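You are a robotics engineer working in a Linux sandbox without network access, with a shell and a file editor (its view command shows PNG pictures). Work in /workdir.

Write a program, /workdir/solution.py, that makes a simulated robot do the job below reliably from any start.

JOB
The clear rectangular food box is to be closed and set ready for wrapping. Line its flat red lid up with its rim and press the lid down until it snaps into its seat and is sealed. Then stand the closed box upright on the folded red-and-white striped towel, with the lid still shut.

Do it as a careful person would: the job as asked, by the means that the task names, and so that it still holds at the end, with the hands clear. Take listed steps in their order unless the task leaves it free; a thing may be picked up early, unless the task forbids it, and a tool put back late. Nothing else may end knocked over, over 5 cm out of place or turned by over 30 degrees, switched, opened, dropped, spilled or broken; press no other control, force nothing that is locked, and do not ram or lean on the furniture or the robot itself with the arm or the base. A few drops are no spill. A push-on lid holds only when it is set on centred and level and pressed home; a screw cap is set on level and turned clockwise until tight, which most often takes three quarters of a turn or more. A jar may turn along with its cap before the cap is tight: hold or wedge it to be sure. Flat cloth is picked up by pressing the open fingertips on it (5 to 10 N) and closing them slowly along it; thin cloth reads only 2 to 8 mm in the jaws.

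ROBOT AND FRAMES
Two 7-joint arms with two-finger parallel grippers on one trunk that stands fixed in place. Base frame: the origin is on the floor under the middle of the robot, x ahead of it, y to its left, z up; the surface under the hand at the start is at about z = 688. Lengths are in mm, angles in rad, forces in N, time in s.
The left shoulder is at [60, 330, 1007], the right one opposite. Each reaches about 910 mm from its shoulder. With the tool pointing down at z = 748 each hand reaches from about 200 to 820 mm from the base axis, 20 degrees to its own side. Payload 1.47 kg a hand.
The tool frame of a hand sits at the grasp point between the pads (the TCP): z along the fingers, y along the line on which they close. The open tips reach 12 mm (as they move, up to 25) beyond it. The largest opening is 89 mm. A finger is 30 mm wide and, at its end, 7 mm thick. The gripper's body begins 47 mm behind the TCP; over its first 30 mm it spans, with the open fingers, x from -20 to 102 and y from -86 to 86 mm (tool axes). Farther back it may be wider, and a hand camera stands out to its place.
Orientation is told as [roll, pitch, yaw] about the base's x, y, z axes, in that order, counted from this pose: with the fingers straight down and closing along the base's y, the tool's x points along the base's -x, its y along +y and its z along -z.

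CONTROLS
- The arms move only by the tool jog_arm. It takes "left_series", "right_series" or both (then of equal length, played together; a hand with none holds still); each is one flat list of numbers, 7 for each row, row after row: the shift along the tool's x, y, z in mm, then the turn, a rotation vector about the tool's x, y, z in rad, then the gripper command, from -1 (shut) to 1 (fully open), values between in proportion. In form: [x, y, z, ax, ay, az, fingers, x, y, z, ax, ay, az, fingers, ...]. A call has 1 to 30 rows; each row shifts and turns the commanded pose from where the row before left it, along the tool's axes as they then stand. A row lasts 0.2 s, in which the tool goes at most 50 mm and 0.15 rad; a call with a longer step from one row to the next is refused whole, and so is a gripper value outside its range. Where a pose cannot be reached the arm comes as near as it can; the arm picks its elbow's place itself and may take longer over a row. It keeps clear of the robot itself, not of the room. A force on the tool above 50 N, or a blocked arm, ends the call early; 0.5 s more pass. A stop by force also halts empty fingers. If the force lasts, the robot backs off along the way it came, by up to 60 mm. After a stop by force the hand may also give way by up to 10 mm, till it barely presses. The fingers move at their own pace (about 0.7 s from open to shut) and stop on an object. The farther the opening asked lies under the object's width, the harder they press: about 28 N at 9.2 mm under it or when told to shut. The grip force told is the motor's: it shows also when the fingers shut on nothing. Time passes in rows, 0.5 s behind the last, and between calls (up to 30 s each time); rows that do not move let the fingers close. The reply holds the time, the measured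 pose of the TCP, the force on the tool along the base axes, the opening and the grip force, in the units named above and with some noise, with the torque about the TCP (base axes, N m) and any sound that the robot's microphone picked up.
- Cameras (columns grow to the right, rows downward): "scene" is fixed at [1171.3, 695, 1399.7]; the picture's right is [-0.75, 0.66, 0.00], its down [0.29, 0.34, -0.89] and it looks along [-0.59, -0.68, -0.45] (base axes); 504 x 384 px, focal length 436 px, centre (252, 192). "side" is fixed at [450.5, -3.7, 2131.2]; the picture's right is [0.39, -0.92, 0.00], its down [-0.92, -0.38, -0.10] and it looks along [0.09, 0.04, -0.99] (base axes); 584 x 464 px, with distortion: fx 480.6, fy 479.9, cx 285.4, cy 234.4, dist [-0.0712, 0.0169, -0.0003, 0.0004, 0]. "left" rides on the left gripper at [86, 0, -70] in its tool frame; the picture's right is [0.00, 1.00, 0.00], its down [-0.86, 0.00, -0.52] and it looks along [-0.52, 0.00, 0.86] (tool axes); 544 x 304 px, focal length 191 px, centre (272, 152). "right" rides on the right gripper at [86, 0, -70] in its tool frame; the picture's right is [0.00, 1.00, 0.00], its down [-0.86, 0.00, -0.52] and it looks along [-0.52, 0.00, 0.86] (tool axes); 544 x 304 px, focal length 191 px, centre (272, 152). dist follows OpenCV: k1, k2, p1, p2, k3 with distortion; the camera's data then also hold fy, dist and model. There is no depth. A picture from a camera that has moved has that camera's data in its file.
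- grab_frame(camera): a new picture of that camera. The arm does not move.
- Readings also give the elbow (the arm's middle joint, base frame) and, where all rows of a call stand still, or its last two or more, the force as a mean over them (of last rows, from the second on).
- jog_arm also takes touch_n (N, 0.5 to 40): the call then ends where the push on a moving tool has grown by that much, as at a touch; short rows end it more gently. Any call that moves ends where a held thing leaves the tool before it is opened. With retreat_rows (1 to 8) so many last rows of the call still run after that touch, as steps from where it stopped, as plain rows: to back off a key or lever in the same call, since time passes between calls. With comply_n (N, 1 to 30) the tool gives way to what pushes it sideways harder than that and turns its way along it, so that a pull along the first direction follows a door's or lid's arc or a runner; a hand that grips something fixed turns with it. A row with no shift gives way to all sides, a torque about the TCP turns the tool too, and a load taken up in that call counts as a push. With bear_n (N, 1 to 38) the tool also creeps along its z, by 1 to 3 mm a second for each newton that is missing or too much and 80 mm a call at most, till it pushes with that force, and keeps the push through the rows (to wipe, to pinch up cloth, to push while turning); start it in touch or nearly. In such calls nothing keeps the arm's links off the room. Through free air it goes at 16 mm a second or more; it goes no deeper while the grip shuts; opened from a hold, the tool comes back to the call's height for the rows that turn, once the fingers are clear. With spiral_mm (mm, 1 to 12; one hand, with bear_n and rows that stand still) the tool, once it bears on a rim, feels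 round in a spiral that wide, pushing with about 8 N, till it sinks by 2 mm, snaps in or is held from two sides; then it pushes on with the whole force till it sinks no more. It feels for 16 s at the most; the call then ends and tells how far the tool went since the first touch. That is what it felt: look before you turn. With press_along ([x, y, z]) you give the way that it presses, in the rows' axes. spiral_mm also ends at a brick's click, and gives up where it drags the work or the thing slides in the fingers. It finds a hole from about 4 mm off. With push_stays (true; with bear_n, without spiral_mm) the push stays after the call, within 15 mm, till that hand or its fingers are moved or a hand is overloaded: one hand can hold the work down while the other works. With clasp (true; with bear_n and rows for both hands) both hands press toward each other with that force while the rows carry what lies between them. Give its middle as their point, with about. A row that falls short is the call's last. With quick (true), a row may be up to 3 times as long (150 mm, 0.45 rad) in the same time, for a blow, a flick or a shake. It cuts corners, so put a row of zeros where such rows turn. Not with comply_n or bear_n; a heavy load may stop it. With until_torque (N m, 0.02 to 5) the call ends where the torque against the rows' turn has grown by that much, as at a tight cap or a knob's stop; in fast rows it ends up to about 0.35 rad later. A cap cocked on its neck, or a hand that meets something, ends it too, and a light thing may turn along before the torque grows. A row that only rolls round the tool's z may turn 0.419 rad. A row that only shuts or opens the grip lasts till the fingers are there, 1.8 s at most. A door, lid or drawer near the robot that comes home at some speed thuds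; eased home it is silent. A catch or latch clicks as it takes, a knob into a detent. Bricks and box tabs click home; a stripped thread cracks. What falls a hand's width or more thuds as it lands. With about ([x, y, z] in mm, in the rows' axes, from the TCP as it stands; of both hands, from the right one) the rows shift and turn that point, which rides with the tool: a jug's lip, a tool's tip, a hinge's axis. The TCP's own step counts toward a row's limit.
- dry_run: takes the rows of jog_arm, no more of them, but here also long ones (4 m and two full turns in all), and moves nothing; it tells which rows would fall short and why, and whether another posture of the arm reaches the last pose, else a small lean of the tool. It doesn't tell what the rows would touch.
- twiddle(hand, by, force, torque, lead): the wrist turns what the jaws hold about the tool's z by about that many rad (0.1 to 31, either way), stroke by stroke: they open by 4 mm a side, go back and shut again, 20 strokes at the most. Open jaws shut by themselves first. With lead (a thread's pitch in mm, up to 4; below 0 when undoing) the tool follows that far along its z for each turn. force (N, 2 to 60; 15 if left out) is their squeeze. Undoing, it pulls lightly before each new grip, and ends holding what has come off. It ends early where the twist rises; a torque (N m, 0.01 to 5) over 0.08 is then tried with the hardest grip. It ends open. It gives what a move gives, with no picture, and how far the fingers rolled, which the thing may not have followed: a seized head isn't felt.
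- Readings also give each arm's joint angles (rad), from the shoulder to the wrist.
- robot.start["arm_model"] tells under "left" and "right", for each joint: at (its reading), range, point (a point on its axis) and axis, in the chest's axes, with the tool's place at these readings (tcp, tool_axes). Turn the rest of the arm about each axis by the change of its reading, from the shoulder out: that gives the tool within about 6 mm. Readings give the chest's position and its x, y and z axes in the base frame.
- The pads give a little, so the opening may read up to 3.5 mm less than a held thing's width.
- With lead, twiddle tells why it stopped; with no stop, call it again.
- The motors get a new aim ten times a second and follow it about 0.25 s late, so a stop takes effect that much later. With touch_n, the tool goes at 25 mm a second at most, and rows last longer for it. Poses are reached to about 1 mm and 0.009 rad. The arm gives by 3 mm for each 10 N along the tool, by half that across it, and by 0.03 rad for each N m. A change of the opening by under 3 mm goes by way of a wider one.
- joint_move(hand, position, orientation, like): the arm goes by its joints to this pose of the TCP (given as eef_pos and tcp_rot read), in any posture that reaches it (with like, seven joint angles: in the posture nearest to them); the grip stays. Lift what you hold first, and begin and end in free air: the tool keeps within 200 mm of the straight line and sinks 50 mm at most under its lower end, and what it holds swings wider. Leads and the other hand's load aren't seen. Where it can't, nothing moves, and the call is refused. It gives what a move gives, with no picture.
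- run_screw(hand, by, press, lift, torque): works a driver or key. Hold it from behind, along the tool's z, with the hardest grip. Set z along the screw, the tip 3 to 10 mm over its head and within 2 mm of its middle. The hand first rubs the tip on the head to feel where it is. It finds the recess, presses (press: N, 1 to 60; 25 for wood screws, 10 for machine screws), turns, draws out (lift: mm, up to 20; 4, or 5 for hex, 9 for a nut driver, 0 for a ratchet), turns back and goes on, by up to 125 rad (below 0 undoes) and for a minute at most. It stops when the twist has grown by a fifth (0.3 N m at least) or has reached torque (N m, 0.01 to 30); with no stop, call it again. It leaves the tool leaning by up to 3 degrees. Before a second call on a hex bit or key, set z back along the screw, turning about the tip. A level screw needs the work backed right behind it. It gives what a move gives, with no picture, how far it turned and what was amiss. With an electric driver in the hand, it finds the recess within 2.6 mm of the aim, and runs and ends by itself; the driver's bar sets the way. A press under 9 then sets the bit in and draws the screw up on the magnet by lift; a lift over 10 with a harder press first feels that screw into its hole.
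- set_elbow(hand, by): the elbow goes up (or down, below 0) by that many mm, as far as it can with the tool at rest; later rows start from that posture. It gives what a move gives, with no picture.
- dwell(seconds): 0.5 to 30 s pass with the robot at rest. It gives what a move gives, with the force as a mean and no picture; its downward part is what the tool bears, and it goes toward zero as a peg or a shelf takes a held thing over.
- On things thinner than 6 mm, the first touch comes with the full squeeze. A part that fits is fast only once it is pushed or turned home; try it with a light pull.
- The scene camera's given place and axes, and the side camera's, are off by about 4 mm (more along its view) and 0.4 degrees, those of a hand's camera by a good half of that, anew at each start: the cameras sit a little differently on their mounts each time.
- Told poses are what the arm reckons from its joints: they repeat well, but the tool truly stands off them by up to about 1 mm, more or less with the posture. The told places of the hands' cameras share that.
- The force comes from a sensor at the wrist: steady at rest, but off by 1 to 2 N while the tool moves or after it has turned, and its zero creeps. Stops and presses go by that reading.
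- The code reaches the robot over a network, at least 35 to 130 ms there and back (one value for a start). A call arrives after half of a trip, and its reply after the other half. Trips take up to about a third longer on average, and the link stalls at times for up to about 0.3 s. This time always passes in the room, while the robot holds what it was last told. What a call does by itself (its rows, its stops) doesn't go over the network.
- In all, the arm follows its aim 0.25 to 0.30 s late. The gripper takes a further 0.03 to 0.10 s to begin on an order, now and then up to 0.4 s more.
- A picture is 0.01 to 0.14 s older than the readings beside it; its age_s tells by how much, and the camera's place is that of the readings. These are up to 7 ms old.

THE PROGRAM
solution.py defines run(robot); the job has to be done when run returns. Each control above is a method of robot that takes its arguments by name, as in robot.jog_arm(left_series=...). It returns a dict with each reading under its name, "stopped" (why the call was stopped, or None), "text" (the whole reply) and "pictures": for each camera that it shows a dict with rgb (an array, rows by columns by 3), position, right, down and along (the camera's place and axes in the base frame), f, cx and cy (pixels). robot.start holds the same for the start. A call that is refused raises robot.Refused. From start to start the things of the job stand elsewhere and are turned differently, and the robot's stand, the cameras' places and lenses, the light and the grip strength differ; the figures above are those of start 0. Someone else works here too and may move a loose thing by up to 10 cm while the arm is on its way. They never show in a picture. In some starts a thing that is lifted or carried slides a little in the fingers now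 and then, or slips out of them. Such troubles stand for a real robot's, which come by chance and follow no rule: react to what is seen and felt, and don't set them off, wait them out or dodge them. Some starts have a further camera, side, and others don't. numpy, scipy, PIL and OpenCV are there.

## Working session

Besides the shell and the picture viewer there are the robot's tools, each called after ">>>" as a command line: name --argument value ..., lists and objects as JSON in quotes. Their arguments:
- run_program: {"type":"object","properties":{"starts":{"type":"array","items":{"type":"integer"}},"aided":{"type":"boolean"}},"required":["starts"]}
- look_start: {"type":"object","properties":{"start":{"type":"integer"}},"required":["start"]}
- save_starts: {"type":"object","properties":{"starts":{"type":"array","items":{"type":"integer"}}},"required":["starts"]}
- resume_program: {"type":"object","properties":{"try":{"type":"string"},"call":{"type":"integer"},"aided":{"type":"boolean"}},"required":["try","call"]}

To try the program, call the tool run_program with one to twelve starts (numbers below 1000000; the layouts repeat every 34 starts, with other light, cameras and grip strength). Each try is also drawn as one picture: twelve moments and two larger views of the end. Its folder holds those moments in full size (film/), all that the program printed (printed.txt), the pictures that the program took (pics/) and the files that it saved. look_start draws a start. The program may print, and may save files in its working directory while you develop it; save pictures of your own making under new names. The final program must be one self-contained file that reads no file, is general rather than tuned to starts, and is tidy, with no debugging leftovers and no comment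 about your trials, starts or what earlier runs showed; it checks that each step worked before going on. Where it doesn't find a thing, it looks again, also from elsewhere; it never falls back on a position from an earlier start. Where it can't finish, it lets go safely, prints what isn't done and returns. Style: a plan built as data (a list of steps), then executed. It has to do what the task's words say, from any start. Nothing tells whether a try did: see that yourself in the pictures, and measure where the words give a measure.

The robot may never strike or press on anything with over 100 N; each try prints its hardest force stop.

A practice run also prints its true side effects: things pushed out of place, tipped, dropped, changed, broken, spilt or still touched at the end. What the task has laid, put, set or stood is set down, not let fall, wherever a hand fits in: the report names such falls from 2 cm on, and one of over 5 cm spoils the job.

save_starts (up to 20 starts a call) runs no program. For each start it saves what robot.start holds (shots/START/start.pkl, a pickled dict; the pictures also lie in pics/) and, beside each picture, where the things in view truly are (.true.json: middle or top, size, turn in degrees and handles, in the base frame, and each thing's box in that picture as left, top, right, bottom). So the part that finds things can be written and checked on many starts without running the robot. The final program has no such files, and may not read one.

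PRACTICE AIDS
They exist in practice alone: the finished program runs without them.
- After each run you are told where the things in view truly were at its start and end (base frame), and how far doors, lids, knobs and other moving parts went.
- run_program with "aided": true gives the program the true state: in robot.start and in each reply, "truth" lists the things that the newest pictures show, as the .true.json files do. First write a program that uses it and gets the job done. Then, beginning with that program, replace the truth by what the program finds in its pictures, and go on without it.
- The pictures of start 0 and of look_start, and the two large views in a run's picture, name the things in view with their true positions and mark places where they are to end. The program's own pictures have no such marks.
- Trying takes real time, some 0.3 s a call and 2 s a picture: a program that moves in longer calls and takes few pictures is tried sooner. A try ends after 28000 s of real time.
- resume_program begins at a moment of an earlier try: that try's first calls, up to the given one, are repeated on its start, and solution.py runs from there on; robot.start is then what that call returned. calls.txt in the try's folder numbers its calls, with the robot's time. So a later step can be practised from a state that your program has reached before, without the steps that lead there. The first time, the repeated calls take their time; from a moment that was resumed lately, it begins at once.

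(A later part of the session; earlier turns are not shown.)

```bash
cd /workdir && cat runs/022_start0/printed.txt | cut -c1-220 | head -60; grep -v "grab" runs/022_start0/log.txt | tail -150 | cut -c1-260 | sed -n 1,110p
```

```text
   0.0 s  find the lid, the box and the towel
          1 survey [('lid', [516.0, -21.0, 928.0], -135.0, 0), ('box', [733.0, -213.0, 940.0], 54.0, 0), ('towel', [832.0, 224.0, 918.0], -174.0, 0)] w [88.8, 88.8] []
   5.4 s  slide the box to where both arms reach
          2 box [('box', [733.0, -213.0, 940.0], 54.0, 0)] w [88.8, 88.8] []
          3 box [('box', [733.0, -213.0, 940.0], 54.0, 0)] w [88.8, 40.0] []
          4 box [('box', [733.0, -213.0, 940.0], 54.0, 0)] w [88.8, 40.0] []
          5 box [('box', [638.0, -126.0, 940.0], 100.0, 0)] w [88.8, 30.0] []
  37.0 s  pick up the lid
          6 lid [('lid', [516.0, -21.0, 928.0], -135.0, 0)] w [0.0, 0.0] []
          7 lid [('lid', [516.0, -21.0, 928.0], -135.0, 0)] w [0.0, 0.0] []
          8 lid [('lid', [516.0, -21.0, 928.0], -135.0, 0)] w [0.0, 0.0] []
          9 lid [('lid', [517.0, -20.0, 928.0], -134.0, 0)] w [0.0, 0.0] []
  52.1 s  line the lid up with the rim
          10 box [('box', [638.0, -126.0, 940.0], 100.0, 0)] w [0.0, 0.0] []
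          11 lid [('lid', [621.0, -114.0, 971.0], -79.0, 0)] w [0.0, 0.0] []
  77.5 s  press the lid home
          12 lid [('lid', [621.0, -114.0, 971.0], -79.0, 0)] w [0.0, 0.0] []
          13 lid [('lid', [621.0, -114.0, 969.0], -79.0, 0)] w [0.0, 0.0] ['heard: snap']
  92.0 s  pick up the closed box
          14 towel [('towel', [832.0, 224.0, 918.0], -174.0, 0)] w [0.0, 0.0] ['heard: snap']
          15 lid [('lid', [621.0, -114.0, 969.0], -79.0, 0)] w [0.0, 0.0] ['heard: snap']
          16 lid [('lid', [621.0, -114.0, 969.0], -79.0, 0)] w [88.8, 0.0] ['heard: snap']
          17 lid [('lid', [621.0, -114.0, 969.0], -79.0, 0)] w [88.8, 0.0] ['heard: snap']
          18 lid [('lid', [621.0, -114.0, 969.0], -79.0, 0)] w [78.4, 0.0] ['heard: snap']
      slip [1.1 0.2 2.5] 0.09043292071489642 78.4
 109.4 s  stand the box on the towel
          19 lid [('lid', [620.0, -113.0, 1000.0], -79.0, 0)] w [78.4, 0.0] ['heard: snap']
      slip [1.7 0.5 2.6] 0.3109938469694325 78.4
          20 towel [('towel', [832.0, 224.0, 918.0], -174.0, 0)] w [78.4, 0.0] ['heard: snap']
          21 lid [('lid', [559.0, -57.0, 1001.0], -79.0, 1)] w [78.4, 0.0] ['heard: snap']
      slip [ 1.3 -0.2  2.3] 0.38242559954623473 78.4
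          22 towel [('towel', [832.0, 224.0, 918.0], -174.0, 0)] w [78.4, 0.0] ['heard: snap']
          23 lid [('lid', [696.0, 83.0, 1001.0], -72.0, 0)] w [78.4, 0.0] ['heard: snap']
      slip [0.8 0.1 1.8] 0.31099384697060445 78.4
          24 towel [('towel', [832.0, 224.0, 918.0], -174.0, 0)] w [78.4, 0.0] ['heard: snap']
          25 lid [('lid', [833.0, 220.0, 999.0], -64.0, 7)] w [78.0, 0.0] ['heard: snap']
      slip [-2.5 -3.6  4.7] 6.798386445601824 78.0
          26 towel [('towel', [832.0, 224.0, 918.0], -174.0, 0)] w [78.0, 0.0] ['heard: snap']
          27 lid [('lid', [810.0, 271.0, 999.0], -62.0, 11)] w [88.8, 0.0] ['heard: snap']
 124.7 s  clear the hands and check the result
          28 lid [('lid', [810.0, 271.0, 999.0], -62.0, 11)] w [88.8, 0.0] ['heard: snap', 'heard: thud']
          29 towel [('towel', [832.0, 224.0, 918.0], -175.0, 0)] w [88.8, 0.0] ['heard: snap', 'heard: thud']
          setback: the box does not stand upright in the middle of the towel
 128.7 s  find the lid, the box and the towel
          30 survey [('lid', [810.0, 271.0, 999.0], -62.0, 11), ('box', [812.0, 649.0, 30.0], -76.0, 0), ('towel', [832.0, 224.0, 918.0], -175.0, 0)] w [88.8, 88.8] ['heard: snap', 'heard: thud']
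 131.8 s  pick up the closed box
          31 towel [('towel', [832.0, 224.0, 918.0], -175.0, 0)] w [88.8, 88.8] ['heard: snap', 'heard: thud']
          setback: the closed box is out of reach
 131.8 s  find the lid, the box and the towel
          32 survey [('lid', [810.0, 271.0, 999.0], -62.0, 11), ('box', [812.0, 649.0, 30.0], -76.0, 0), ('towel', [832.0, 224.0, 918.0], -175.0, 0)] w [88.8, 88.8] ['heard: snap', 'heard: thud']
 134.2 s  pick up the closed box
          33 towel [('towel', [832.0, 224.0, 918.0], -175.0, 0)] w [88.8, 88.8] ['heard: snap', 'heard: thud']
          setback: the closed box is out of reach
 134.2 s  find the lid, the box and the towel
          34 survey [('lid', [810.0, 271.0, 999.0], -62.0, 11), ('box', [812.0, 649.0, 30.0], -76.0, 0), ('towel', [832.0, 224.0, 918.0], -175.0, 0)] w [88.8, 88.8] ['heard: snap', 'heard: thud']
 136.6 s  pick up the closed box
          35 towel [('towel', [832.0, 224.0, 918.0], -175.0, 0)] w [88.8, 88.8] ['heard: snap', 'heard: thud']
          setback: the closed box is out of reach
Not done: pick up the closed box; stand the box on the towel; clear the hands and check the result
      right p [639.8, -214.3, 987.7] r [-12.8, -0.2, -170.5] F [1.9, -10.0, 0.1] T [-0.1, -0.03, 0.01] w 0.0 g 22 q [-0.06, 0.42, 0.22, 1.45, 0.14, 1.29, -0.06]
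      truth [('food b', [621.0, -115.0, 940.0], 100.0, 0), ('lid', [621.0, -115.0, 975.0], -80.0, 2)]
      | left joints allow a turn about the tool's z of: [4.189, -2.443]
      | right joints allow a turn about the tool's z of: [3.316, -3.142]
63 t=71.9 jog_arm seat_lid>carry_lid>clasp>clasp {'left_series': 2, 'right_series': 2, 'clasp': True, 'bear_n': 10}
      left  p [603.8, -14.7, 986.5] r [12.8, -0.4, -169.9] F [-1.7, 9.5, -0.3] T [0.24, 0.05, -0.02] w 0.0 g 23 q [0.21, 0.52, 0.4, 1.38, -0.03, 1.14, 0.74]
      right p [640.0, -214.0, 986.8] r [-12.8, -0.2, -170.5] F [2.3, -10.3, -0.3] T [-0.12, 0.02, 0.01] w 0.0 g 22 q [-0.06, 0.42, 0.22, 1.45, 0.14, 1.29, -0.06]
      truth [('food b', [621.0, -115.0, 940.0], 100.0, 0), ('lid', [621.0, -115.0, 974.0], -80.0, 2)]
      | left joints allow a turn about the tool's z of: [4.189, -2.443]
      | right joints allow a turn about the tool's z of: [3.316, -3.142]
64 t=73.7 jog_arm seat_lid>carry_lid>clasp>clasp {'left_series': 6, 'right_series': 6, 'clasp': True, 'bear_n': 10}
      left  p [604.9, -15.2, 984.7] r [12.6, -0.1, -170.1] F [-1.9, 10.3, 0.5] T [0.16, 0.04, -0.02] w 0.0 g 22 q [0.22, 0.52, 0.4, 1.37, -0.04, 1.14, 0.74]
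      right p [641.2, -214.3, 984.7] r [-12.7, -0.1, -169.8] F [2.1, -10.2, 0.4] T [-0.13, -0.03, 0.0] w 0.0 g 22 q [-0.06, 0.43, 0.22, 1.44, 0.13, 1.29, -0.07]
      truth [('food b', [622.0, -115.0, 941.0], 100.0, 0), ('lid', [623.0, -115.0, 972.0], -80.0, 2)]
      | left joints allow a turn about the tool's z of: [4.189, -2.443]
      | right joints allow a turn about the tool's z of: [3.316, -3.142]
65 t=75.1 jog_arm _run_code>seat_lid>spread_hands>move {'left_series': 4, 'right_series': 4}
      left  p [601.0, -7.5, 986.3] r [13.2, 0.0, -170.5] F [0.1, -0.1, -0.2] T [0.01, 0.02, 0.0] w 0.0 g 23 q [0.19, 0.49, 0.41, 1.42, -0.01, 1.12, 0.71]
      right p [641.7, -218.1, 984.0] r [-13.3, -0.3, -169.1] F [0.0, 0.0, -0.4] T [0.01, 0.02, 0.02] w 0.0 g 22 q [-0.07, 0.44, 0.23, 1.44, 0.14, 1.3, -0.09]
      truth [('food b', [621.0, -114.0, 940.0], 101.0, 0), ('lid', [621.0, -114.0, 971.0], -79.0, 0)]
      | left joints allow a turn about the tool's z of: [4.189, -2.443]
      | right joints allow a turn about the tool's z of: [3.316, -3.491]
66 t=76.3 jog_arm _run_code>seat_lid>spread_hands>move {'left_series': 3, 'right_series': 3}
      left  p [602.6, -0.9, 984.9] r [12.5, 0.0, -170.4] F [-0.1, -0.5, -0.2] T [0.08, -0.01, 0.01] w 0.0 g 23 q [0.19, 0.48, 0.4, 1.42, -0.02, 1.12, 0.71]
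      right p [643.6, -228.5, 985.0] r [-12.9, 0.1, -169.6] F [0.2, -0.1, 0.0] T [0.02, 0.03, 0.01] w 0.0 g 22 q [-0.08, 0.44, 0.22, 1.44, 0.14, 1.3, -0.1]
      truth [('food b', [621.0, -114.0, 940.0], 101.0, 0), ('lid', [621.0, -114.0, 971.0], -79.0, 0)]
      | left joints allow a turn about the tool's z of: [4.189, -2.443]
      | right joints allow a turn about the tool's z of: [3.316, -3.491]
67 t=77.5 jog_arm _run_code>seat_lid>spread_hands>move {'left_series': 3, 'right_series': 3}
      left  p [600.9, 5.6, 1029.9] r [12.5, 0.0, -169.9] F [0.3, -0.4, -0.3] T [0.07, 0.04, 0.0] w 0.0 g 23 q [0.19, 0.46, 0.4, 1.33, -0.01, 1.24, 0.72]
      right p [644.9, -235.7, 1028.7] r [-12.3, -0.1, -169.9] F [0.0, 0.1, -0.3] T [-0.02, 0.0, 0.01] w 0.0 g 22 q [-0.08, 0.44, 0.22, 1.31, 0.13, 1.42, -0.08]
      truth [('food b', [621.0, -114.0, 940.0], 101.0, 0), ('lid', [621.0, -114.0, 971.0], -79.0, 0)]
      | left joints allow a turn about the tool's z of: [4.189, -2.443]
      | right joints allow a turn about the tool's z of: [3.316, -3.142]
72 t=78.7 jog_arm press_lid>park>rise>move {'left_series': 1}
      left  p [601.6, 6.5, 1059.5] r [12.6, -0.3, -169.9] F [0.4, 0.2, 0.1] T [-0.01, 0.06, -0.01] w 0.0 g 22 q [0.2, 0.47, 0.4, 1.23, -0.01, 1.33, 0.72]
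      truth [('food b', [621.0, -114.0, 940.0], 101.0, 0), ('lid', [621.0, -114.0, 971.0], -79.0, 0)]
      | left joints allow a turn about the tool's z of: [4.014, -2.443]
73 t=81.8 jog_arm press_lid>park>travel>move {'left_series': 12}
      left  p [388.9, 329.9, 1236.6] r [0.0, 45.0, 180.0] F [0.1, -1.7, 0.0] T [0.19, 0.02, 0.19] w 0.0 g 23 q [0.05, -1.0, -0.02, 2.36, -0.04, 1.0, 0.04]
      truth [('food b', [621.0, -114.0, 940.0], 101.0, 0), ('lid', [621.0, -114.0, 971.0], -79.0, 0)]
      | left joints allow a turn about the tool's z of: [3.84, -3.84]
74 t=83.8 jog_arm _run_code>press_lid>travel>move {'right_series': 6}
      right p [621.2, -113.7, 1050.5] r [-0.1, -0.1, -159.1] F [0.1, 0.3, 0.2] T [-0.03, 0.01, 0.01] w 0.0 g 22 q [0.19, 0.48, 0.26, 1.18, -0.12, 1.5, 0.07]
      truth [('food b', [621.0, -114.0, 940.0], 101.0, 0), ('lid', [621.0, -114.0, 971.0], -79.0, 0)]
      | right joints allow a turn about the tool's z of: [3.142, -3.316]
78 t=85.0 jog_arm _run_module_as_main>_run_code>press_lid>move {'right_series': 2}
      right p [621.2, -114.3, 1010.9] r [-0.1, -0.1, -159.2] F [-0.1, -0.1, 0.0] T [0.0, -0.02, 0.0] w 0.0 g 22 q [0.18, 0.46, 0.26, 1.31, -0.11, 1.38, 0.07]
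      truth [('food b', [621.0, -114.0, 940.0], 101.0, 0), ('lid', [621.0, -114.0, 971.0], -79.0, 0)]
      | right joints allow a turn about the tool's z of: [3.142, -3.316]
79 t=87.7 jog_arm _run_module_as_main>_run_code>press_lid>feel {'right_series': 13, 'touch_n': 2}
      right p [621.6, -114.3, 999.5] r [0.0, 0.2, -158.9] F [0.2, -0.1, 0.5] T [0.0, 0.05, 0.01] w 0.0 g 22 q [0.18, 0.46, 0.25, 1.35, -0.11, 1.34, 0.07]
      truth [('food b', [621.0, -114.0, 940.0], 101.0, 0), ('lid', [621.0, -114.0, 971.0], -79.0, 0)]
      | right joints allow a turn about the tool's z of: [3.142, -3.316]
      | stopped in row 11 (right hand): the force on the tool changed by as much as was asked; the commanded pose now lies on the row's line, as far along as the tool got
80 t=89.8 jog_arm _run_module_as_main>_run_code>press_lid {'right_series': 8, 'bear_n': 20}
      right p [622.1, -114.2, 997.9] r [0.1, 0.8, -159.0] F [-2.9, -1.7, 19.4] T [-0.07, 0.36, -0.01] w 0.0 g 22 q [0.18, 0.45, 0.25, 1.37, -0.12, 1.32, 0.07]
      truth [('food b', [621.0, -114.0, 940.0], 101.0, 0), ('lid', [621.0, -114.0, 969.0], -79.0, 0)]
      | right joints allow a turn about the tool's z of: [3.142, -3.316]
      | heard: snap
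81 t=91.2 jog_arm _run_module_as_main>_run_code>press_lid>move {'right_series': 3}
      right p [620.4, -113.9, 1033.6] r [0.0, -0.3, -158.9] F [0.4, 0.0, -0.1] T [0.0, 0.06, 0.0] w 0.0 g 22 q [0.19, 0.47, 0.25, 1.24, -0.11, 1.45, 0.06]
      truth [('food b', [621.0, -114.0, 940.0], 101.0, 0), ('lid', [621.0, -114.0, 969.0], -79.0, 0)]
      | right joints allow a turn about the tool's z of: [3.142, -3.316]
82 t=92.0 jog_arm _run_module_as_main>_run_code>press_lid>move {'right_series': 1}
      right p [620.8, -114.1, 1049.2] r [0.0, -0.3, -159.0] F [0.3, -0.1, -0.1] T [0.02, 0.05, 0.01] w 0.0 g 22 q [0.2, 0.48, 0.25, 1.18, -0.11, 1.5, 0.06]
      truth [('food b', [621.0, -114.0, 940.0], 101.0, 0), ('lid', [621.0, -114.0, 969.0], -79.0, 0)]
      | right joints allow a turn about the tool's z of: [3.142, -3.316]
86 t=93.0 jog_arm take_box>park>rise>move {'right_series': 1}
      right p [620.9, -114.6, 1061.1] r [0.0, -0.3, -159.0] F [0.5, 0.0, -0.1] T [-0.01, 0.07, 0.0] w 0.0 g 22 q [0.2, 0.48, 0.25, 1.13, -0.12, 1.54, 0.06]
      truth [('food b', [621.0, -114.0, 940.0], 101.0, 0), ('lid', [621.0, -114.0, 969.0], -79.0, 0)]
      | right joints allow a turn about the tool's z of: [3.142, -3.316]
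87 t=96.8 jog_arm take_box>park>travel>move {'right_series': 12}
      right p [391.1, -329.7, 1237.2] r [0.0, 45.2, -179.9] F [-0.8, -1.1, 0.6] T [0.11, -0.02, 0.11] w 0.0 g 22 q [0.02, -0.99, -0.01, 2.36, -0.02, 0.99, 0.02]
      truth [('food b', [621.0, -114.0, 940.0], 101.0, 0), ('lid', [621.0, -114.0, 969.0], -79.0, 0)]
      | right joints allow a turn about the tool's z of: [3.84, -3.84]
92 t=100.2 joint_move _run_module_as_main>_run_code>take_box>swing {'hand': 'left'}
      left  p [597.0, 8.8, 1073.1] r [-0.1, 67.2, 100.7] F [-0.2, -2.1, 0.8] T [0.22, 0.02, 0.09] w 0.0 g 22 q [0.25, 0.18, 0.03, 1.88, 1.39, 0.99, -1.92]
      truth [('food b', [621.0, -114.0, 940.0], 101.0, 0), ('lid', [621.0, -114.0, 969.0], -79.0, 0)]
96 t=102.2 jog_arm _run_module_as_main>_run_code>take_box>move {'left_series': 5}
      left  p [596.9, 10.3, 963.0] r [0.2, 66.9, 101.5] F [-0.1, -2.4, 0.9] T [0.26, 0.03, 0.09] w 88.8 g 0 q [0.23, 0.33, 0.05, 1.96, 1.54, 0.94, -2.18]
      truth [('food b', [621.0, -114.0, 940.0], 101.0, 0), ('lid', [621.0, -114.0, 969.0], -79.0, 0)]
      | left joints allow a turn about the tool's z of: [0.873, -5.236]
100 t=104.3 jog_arm _run_module_as_main>_run_code>take_box>move {'left_series': 2}
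      left  p [598.9, 0.1, 959.3] r [0.1, 66.9, 101.1] F [-0.4, -2.4, 0.7] T [0.24, 0.01, 0.12] w 88.8 g 0 q [0.25, 0.35, 0.06, 1.94, 1.54, 0.93, -2.18]
      truth [('food b', [621.0, -114.0, 940.0], 101.0, 0), ('lid', [621.0, -114.0, 969.0], -79.0, 0)]
      | left joints allow a turn about the tool's z of: [0.873, -5.236]
101 t=107.5 jog_arm _run_module_as_main>_run_code>take_box>feel {'left_series': 13, 'touch_n': 3}
      left  p [609.8, -58.7, 934.3] r [0.1, 66.8, 101.0] F [0.1, 0.2, 0.4] T [0.05, 0.01, -0.02] w 88.8 g 0 q [0.32, 0.49, 0.11, 1.81, 1.6, 0.83, -2.2]
      truth [('food b', [621.0, -114.0, 940.0], 101.0, 0), ('lid', [621.0, -114.0, 969.0], -79.0, 0)]
      | left joints allow a turn about the tool's z of: [0.873, -5.236]
105 t=109.4 jog_arm _run_module_as_main>_run_code>take_box>fingers {'left_series': 2}
      left  p [610.6, -59.1, 934.6] r [0.1, 66.9, 101.0] F [0.5, -0.1, 2.9] T [0.06, 0.05, -0.04] w 78.4 g 28 q [0.32, 0.49, 0.11, 1.81, 1.6, 0.83, -2.2]
      truth [('food b', [621.0, -114.0, 940.0], 101.0, 0), ('lid', [621.0, -114.0, 969.0], -79.0, 0)]
      | left joints allow a turn about the tool's z of: [0.873, -5.236]
109 t=110.6 jog_arm _run_module_as_main>_run_code>stand_box>move {'left_series': 2}
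      left  p [610.1, -58.7, 965.9] r [0.1, 66.7, 101.0] F [0.0, 0.1, -0.8] T [0.09, 0.02, -0.01] w 78.4 g 28 q [0.32, 0.43, 0.11, 1.81, 1.56, 0.83, -2.12]
      truth [('food b', [620.0, -114.0, 971.0], 101.0, 0), ('lid', [620.0, -114.0, 1001.0], -79.0, 0)]
      | left joints allow a turn about the tool's z of: [0.873, -5.061]
117 t=112.7 jog_arm _run_module_as_main>_run_code>stand_box>move {'left_series': 5}
      left  p [548.1, -2.2, 965.9] r [0.1, 67.4, 101.2] F [0.4, -0.2, -0.6] T [0.12, 0.04, -0.04] w 78.4 g 28 q [0.25, 0.21, 0.1, 2.12, 1.61, 0.91, -2.24]
      truth [('food b', [559.0, -57.0, 972.0], 101.0, 1), ('lid', [559.0, -57.0, 1001.0], -79.0, 1)]
      | left joints allow a turn about the tool's z of: [0.698, -5.236]
125 t=115.8 jog_arm _run_module_as_main>_run_code>stand_box>move {'left_series': 10}
      left  p [678.4, 136.2, 966.1] r [-0.1, 66.7, 108.3] F [0.5, -0.1, -0.8] T [0.11, 0.06, -0.06] w 78.4 g 28 q [0.1, 0.44, -0.08, 1.79, 1.46, 1.08, -2.13]
      truth [('food b', [696.0, 83.0, 972.0], 108.0, 0), ('lid', [696.0, 83.0, 1001.0], -72.0, 0)]
      | left joints allow a turn about the tool's z of: [0.873, -5.061]
133 t=119.0 jog_arm _run_module_as_main>_run_code>stand_box>move {'left_series': 10}
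      left  p [807.7, 273.8, 966.6] r [-0.5, 67.0, 115.6] F [0.3, -0.1, -1.1] T [0.07, 0.05, -0.03] w 78.0 g 26 q [-0.1, 0.85, -0.14, 1.17, 1.4, 1.22, -1.92]
      truth [('food b', [832.0, 224.0, 970.0], 116.0, 7), ('lid', [833.0, 221.0, 999.0], -64.0, 7)]
```

View /workdir/runs/022_start0/film.png

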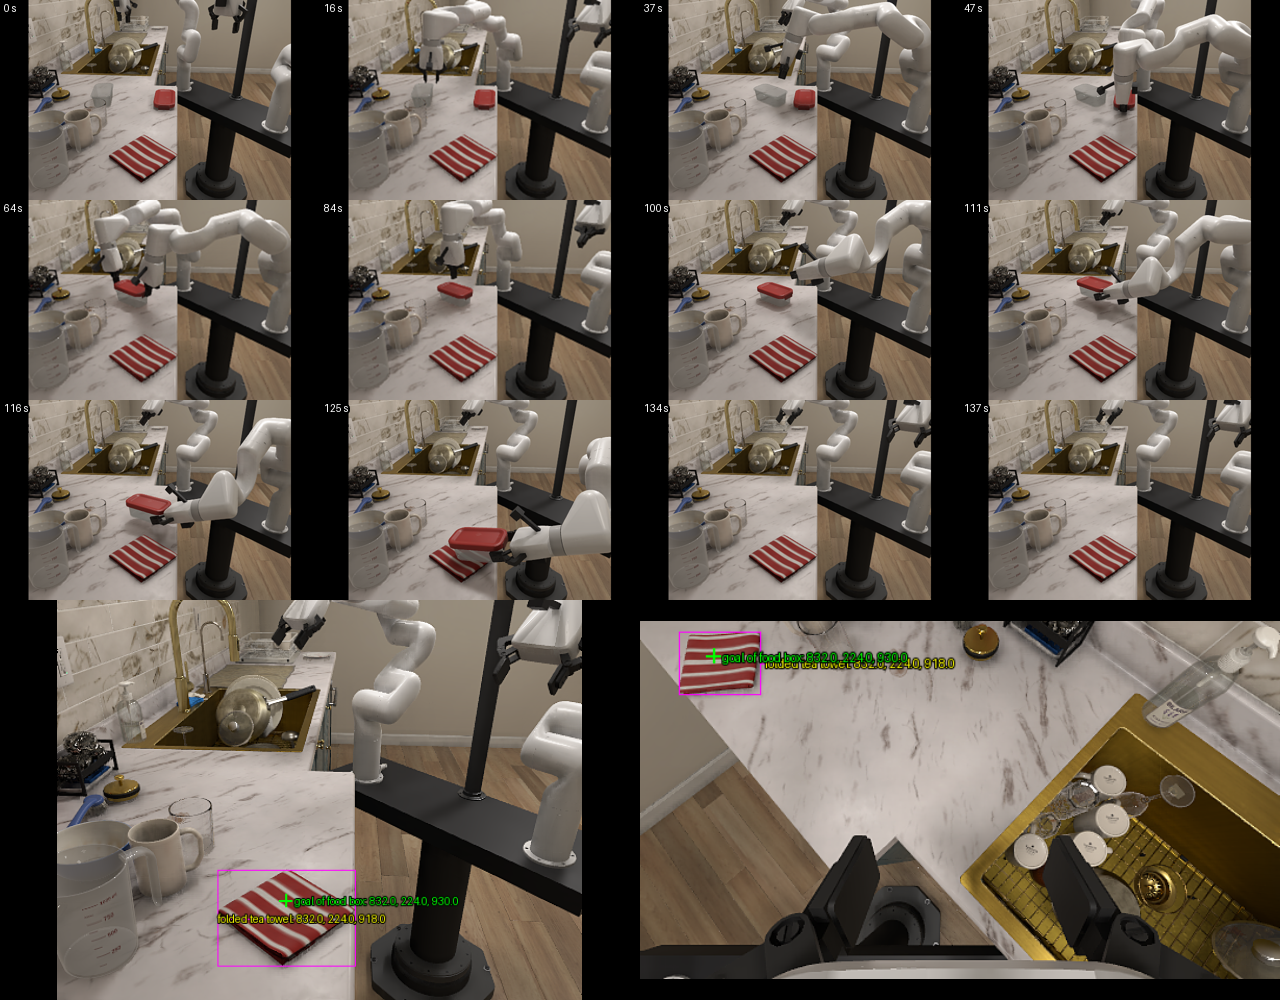

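```bash
cd /workdir && grep -v "grab\|joints allow" runs/022_start0/log.txt | sed -n '/^133 t/,/^150 t/p' | cut -c1-260 | head -40; echo ------; grep -v "grab\|joints allow" runs/022_start0/log.txt | sed -n '/^5[5-9] t/,/^64 t/p' | cut -c1-220 | head -40; echo; grep -v "grab\|joints allow" runs/022_start3/log.txt | sed -n '/take_box>swing/,+16p' | cut -c1-260 | head -24
```

```text
133 t=119.0 jog_arm _run_module_as_main>_run_code>stand_box>move {'left_series': 10}
      left  p [807.7, 273.8, 966.6] r [-0.5, 67.0, 115.6] F [0.3, -0.1, -1.1] T [0.07, 0.05, -0.03] w 78.0 g 26 q [-0.1, 0.85, -0.14, 1.17, 1.4, 1.22, -1.92]
      truth [('food b', [832.0, 224.0, 970.0], 116.0, 7), ('lid', [833.0, 221.0, 999.0], -64.0, 7)]
141 t=121.5 jog_arm _run_code>stand_box>lower_box>feel {'left_series': 25, 'touch_n': 2}
      left  p [807.5, 273.3, 961.0] r [-0.5, 67.2, 115.6] F [0.1, -0.1, 0.2] T [-0.06, -0.01, 0.0] w 78.0 g 26 q [-0.1, 0.86, -0.14, 1.17, 1.4, 1.22, -1.93]
      truth [('food b', [832.0, 223.0, 965.0], 116.0, 7), ('lid', [833.0, 220.0, 994.0], -64.0, 7)]
      | stopped in row 7 (left hand): the force on the tool changed by as much as was asked; the commanded pose now lies on the row's line, as far along as the tool got
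142 t=122.7 jog_arm _run_code>stand_box>lower_box>fingers {'left_series': 2}
      left  p [807.5, 273.3, 960.9] r [-0.5, 67.2, 115.7] F [0.3, -0.2, -0.4] T [0.03, 0.03, -0.01] w 88.8 g 0 q [-0.1, 0.86, -0.14, 1.17, 1.4, 1.22, -1.93]
      truth [('food b', [831.0, 225.0, 958.0], 116.0, 1), ('lid', [831.0, 225.0, 987.0], -64.0, 1)]
143 t=124.7 jog_arm _run_code>stand_box>lower_box>move {'left_series': 7}
      left  p [778.3, 335.6, 990.2] r [0.0, 66.8, 115.8] F [-0.2, -0.5, -0.6] T [0.05, 0.0, 0.05] w 88.8 g 0 q [-0.2, 0.77, -0.16, 1.23, 1.35, 1.34, -1.93]
      truth [('food b', [808.0, 276.0, 970.0], 118.0, 11), ('lid', [810.0, 271.0, 999.0], -62.0, 11)]
147 t=125.9 jog_arm finish>let_go>rise>move {'left_series': 2}
      left  p [778.2, 335.1, 1060.8] r [-0.1, 66.8, 115.7] F [0.3, 0.2, -0.1] T [-0.02, 0.02, -0.05] w 88.8 g 0 q [-0.21, 0.71, -0.16, 1.15, 1.31, 1.38, -1.8]
      truth [('food b', [782.0, 342.0, 944.0], 125.0, 18), ('lid', [779.0, 351.0, 972.0], -55.0, 18)]
148 t=128.7 joint_move finish>let_go>park>swing {'hand': 'left'}
      left  p [390.0, 330.2, 1236.6] r [0.2, 45.0, -179.8] F [0.2, 0.8, -0.2] T [-0.08, 0.01, -0.08] w 88.8 g 0 q [0.0, -0.99, -0.0, 2.36, -0.0, 1.0, 0.0]
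      truth [('food b', [812.0, 649.0, 30.0], -76.0, 0)]
      | heard: thud
157 t=131.8 jog_arm _run_code>survey>travel>move {'left_series': 6, 'right_series': 6}
      left  p [390.0, 330.2, 1236.6] r [0.2, 44.9, -179.9] F [0.1, 0.7, -0.3] T [-0.08, -0.03, -0.07] w 88.8 g 0 q [0.0, -0.99, -0.0, 2.35, 0.0, 1.0, 0.0]
      right p [389.0, -330.1, 1236.7] r [0.0, 45.2, -179.9] F [-0.9, -1.1, 0.8] T [0.12, 0.0, 0.12] w 88.8 g 0 q [0.02, -1.0, -0.01, 2.36, -0.02, 0.99, 0.02]
      truth []
166 t=134.2 jog_arm _run_code>survey>travel>move {'left_series': 6, 'right_series': 6}
      left  p [389.9, 330.2, 1236.5] r [-0.3, 45.2, 179.7] F [0.2, 0.5, -0.7] T [-0.05, -0.05, -0.05] w 88.8 g 0 q [0.0, -1.0, 0.0, 2.36, -0.0, 0.99, 0.0]
      right p [390.3, -329.9, 1236.6] r [0.0, 45.2, -179.9] F [-0.8, -0.6, 0.7] T [0.05, -0.01, 0.06] w 88.8 g 0 q [0.02, -1.0, -0.01, 2.36, -0.02, 0.99, 0.02]
      truth []
175 t=136.6 jog_arm _run_code>survey>travel>move {'left_series': 6, 'right_series': 6}
      left  p [390.1, 330.3, 1237.9] r [0.2, 44.9, -179.9] F [0.4, 0.8, -0.3] T [-0.08, 0.0, -0.08] w 88.8 g 0 q [0.0, -0.99, -0.0, 2.35, 0.0, 1.0, 0.0]
      right p [390.0, -330.8, 1236.9] r [0.1, 44.5, -179.8] F [-0.7, -0.9, 0.7] T [0.08, 0.01, 0.09] w 88.8 g 0 q [0.02, -0.99, -0.01, 2.35, -0.02, 1.0, 0.01]
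      truth []
------
59 t=58.4 jog_arm seat_lid>carry_lid>clasp>clasp {'left_series': 7, 'right_series': 7, 'clasp': True, 'bear_n': 10}
      left  p [622.7, -37.3, 1025.2] r [7.7, -0.3, -169.9] F [-1.9, 9.1, 0.7] T [0.14, 0.0, -0.01] w 0.0 g 23 q [0.36, 0.73, 0.36, 0.88, -0.14, 1.46, 0.81]
      right p [658.2, -235.6, 1005.3] r [-17.7, -0.2, -170.3] F [1.8, -8.8, -1.2] T [-0.19, -0.01, 0.0] w 0.0 g 22 q [-0.13, 0.5, 0.24, 1.29, 0.2, 1.4, -0.12]
      truth [('food b', [638.0, -126.0, 940.0], 100.0, 0), ('lid', [640.0, -136.0, 1003.0], -80.0, 6)]
60 t=59.6 jog_arm seat_lid>carry_lid>clasp>clasp {'left_series': 3, 'right_series': 3, 'clasp': True, 'bear_n': 10}
      left  p [622.8, -36.7, 1023.0] r [7.1, -0.2, -170.1] F [-1.6, 9.3, 0.4] T [0.19, 0.08, -0.02] w 0.0 g 22 q [0.37, 0.74, 0.36, 0.88, -0.15, 1.47, 0.81]
      right p [657.8, -235.0, 1004.8] r [-17.8, -0.1, -169.9] F [1.9, -9.6, -1.1] T [-0.16, -0.02, 0.01] w 0.0 g 22 q [-0.13, 0.5, 0.24, 1.29, 0.2, 1.4, -0.13]
      truth [('food b', [638.0, -126.0, 940.0], 100.0, 0), ('lid', [640.0, -135.0, 1001.0], -80.0, 5)]
61 t=64.3 jog_arm seat_lid>carry_lid>clasp>clasp {'left_series': 21, 'right_series': 21, 'clasp': True, 'bear_n': 10}
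      left  p [616.8, -15.7, 995.4] r [12.2, -0.3, -169.7] F [-1.9, 10.2, -0.4] T [0.19, 0.07, -0.02] w 0.0 g 23 q [0.23, 0.57, 0.4, 1.26, -0.05, 1.2, 0.75]
      right p [655.5, -214.3, 998.6] r [-12.7, -0.1, -169.9] F [2.1, -10.8, 0.0] T [-0.1, -0.04, 0.0] w 0.0 g 22 q [-0.05, 0.49, 0.22, 1.32, 0.12, 1.35, -0.06]
      truth [('food b', [636.0, -117.0, 940.0], 101.0, 0), ('lid', [636.0, -116.0, 984.0], -79.0, 1)]
62 t=70.9 jog_arm seat_lid>carry_lid>clasp>clasp {'left_series': 30, 'right_series': 30, 'clasp': True, 'bear_n': 10}
      left  p [603.6, -15.0, 986.6] r [12.8, -0.3, -170.0] F [-1.5, 9.0, -0.5] T [0.22, 0.1, -0.03] w 0.0 g 22 q [0.21, 0.52, 0.4, 1.37, -0.03, 1.14, 0.74]
      right p [639.8, -214.3, 987.7] r [-12.8, -0.2, -170.5] F [1.9, -10.0, 0.1] T [-0.1, -0.03, 0.01] w 0.0 g 22 q [-0.06, 0.42, 0.22, 1.45, 0.14, 1.29, -0.06]
      truth [('food b', [621.0, -115.0, 940.0], 100.0, 0), ('lid', [621.0, -115.0, 975.0], -80.0, 2)]
63 t=71.9 jog_arm seat_lid>carry_lid>clasp>clasp {'left_series': 2, 'right_series': 2, 'clasp': True, 'bear_n': 10}
      left  p [603.8, -14.7, 986.5] r [12.8, -0.4, -169.9] F [-1.7, 9.5, -0.3] T [0.24, 0.05, -0.02] w 0.0 g 23 q [0.21, 0.52, 0.4, 1.38, -0.03, 1.14, 0.74]
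      right p [640.0, -214.0, 986.8] r [-12.8, -0.2, -170.5] F [2.3, -10.3, -0.3] T [-0.12, 0.02, 0.01] w 0.0 g 22 q [-0.06, 0.42, 0.22, 1.45, 0.14, 1.29, -0.06]
      truth [('food b', [621.0, -115.0, 940.0], 100.0, 0), ('lid', [621.0, -115.0, 974.0], -80.0, 2)]
64 t=73.7 jog_arm seat_lid>carry_lid>clasp>clasp {'left_series': 6, 'right_series': 6, 'clasp': True, 'bear_n': 10}

90 t=93.3 joint_move _run_module_as_main>_run_code>take_box>swing {'hand': 'left'}
      left  p [434.0, 488.9, 1073.8] r [-0.1, 66.8, 89.8] F [0.3, -0.5, 0.0] T [0.03, 0.02, -0.05] w 0.0 g 23 q [-0.84, 0.3, -0.01, 1.63, 0.78, 2.1, -2.35]
      truth [('food b', [434.0, 363.0, 940.0], 90.0, 0), ('lid', [434.0, 363.0, 969.0], -90.0, 0)]
94 t=95.2 jog_arm _run_module_as_main>_run_code>take_box>move {'left_series': 5}
      left  p [434.0, 488.9, 962.9] r [0.0, 67.3, 90.2] F [0.1, -0.1, -0.1] T [-0.01, 0.0, -0.01] w 88.8 g 0 q [-0.83, 0.42, -0.01, 1.78, 0.72, 1.9, -2.53]
      truth [('food b', [434.0, 363.0, 940.0], 90.0, 0), ('lid', [434.0, 363.0, 969.0], -90.0, 0)]
98 t=96.6 jog_arm _run_module_as_main>_run_code>take_box>move {'left_series': 2}
      left  p [434.2, 478.1, 959.3] r [0.1, 67.2, 90.3] F [0.7, -0.2, -0.4] T [-0.02, 0.05, -0.11] w 88.8 g 0 q [-0.81, 0.4, -0.0, 1.82, 0.73, 1.88, -2.53]
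      truth [('food b', [434.0, 363.0, 940.0], 90.0, 0), ('lid', [434.0, 363.0, 969.0], -90.0, 0)]
99 t=99.1 jog_arm _run_module_as_main>_run_code>take_box>feel {'left_series': 13, 'touch_n': 3}
      left  p [434.2, 443.0, 944.1] r [-0.1, 66.3, 89.9] F [0.2, -1.3, 2.4] T [0.22, 0.0, -0.01] w 88.8 g 0 q [-0.77, 0.34, 0.02, 1.95, 0.74, 1.78, -2.54]
      truth [('food b', [434.0, 363.0, 940.0], 90.0, 0), ('lid', [434.0, 363.0, 969.0], -90.0, 0)]
      | stopped in row 10 (left hand): the force on the tool changed by as much as was asked; the commanded pose now lies on the row's line, as far along as the tool got
100 t=100.5 jog_arm _run_module_as_main>_run_code>let_go>move {'left_series': 4}
      left  p [433.6, 498.8, 967.5] r [-0.2, 66.5, 90.0] F [-0.2, -0.3, 0.3] T [0.05, -0.02, 0.02] w 88.8 g 0 q [-0.83, 0.43, -0.01, 1.74, 0.71, 1.92, -2.52]
      truth [('food b', [434.0, 363.0, 940.0], 90.0, 0), ('lid', [434.0, 363.0, 969.0], -90.0, 0)]
101 t=101.8 jog_arm _run_code>let_go>rise>move {'left_series': 3}
112 t=111.8 joint_move _run_module_as_main>_run_code>take_box>swing {'hand': 'left'}
      left  p [433.8, 489.1, 1073.2] r [0.4, 67.1, 90.3] F [-0.2, 0.1, -0.2] T [-0.03, -0.02, 0.04] w 88.8 g 0 q [-0.88, 0.31, 0.04, 1.63, 0.77, 2.1, -2.34]
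      truth [('food b', [434.0, 363.0, 940.0], 90.0, 0), ('lid', [434.0, 363.0, 969.0], -90.0, 0)]
116 t=113.6 jog_arm _run_module_as_main>_run_code>take_box>move {'left_series': 5}
      left  p [434.2, 489.0, 963.3] r [-0.3, 67.1, 89.9] F [0.0, 0.3, -0.1] T [-0.03, 0.01, -0.01] w 88.8 g 0 q [-0.86, 0.42, 0.03, 1.78, 0.71, 1.89, -2.52]
      truth [('food b', [434.0, 363.0, 940.0], 90.0, 0), ('lid', [434.0, 363.0, 969.0], -90.0, 0)]
120 t=115.0 jog_arm _run_module_as_main>_run_code>take_box>move {'left_series': 2}
```

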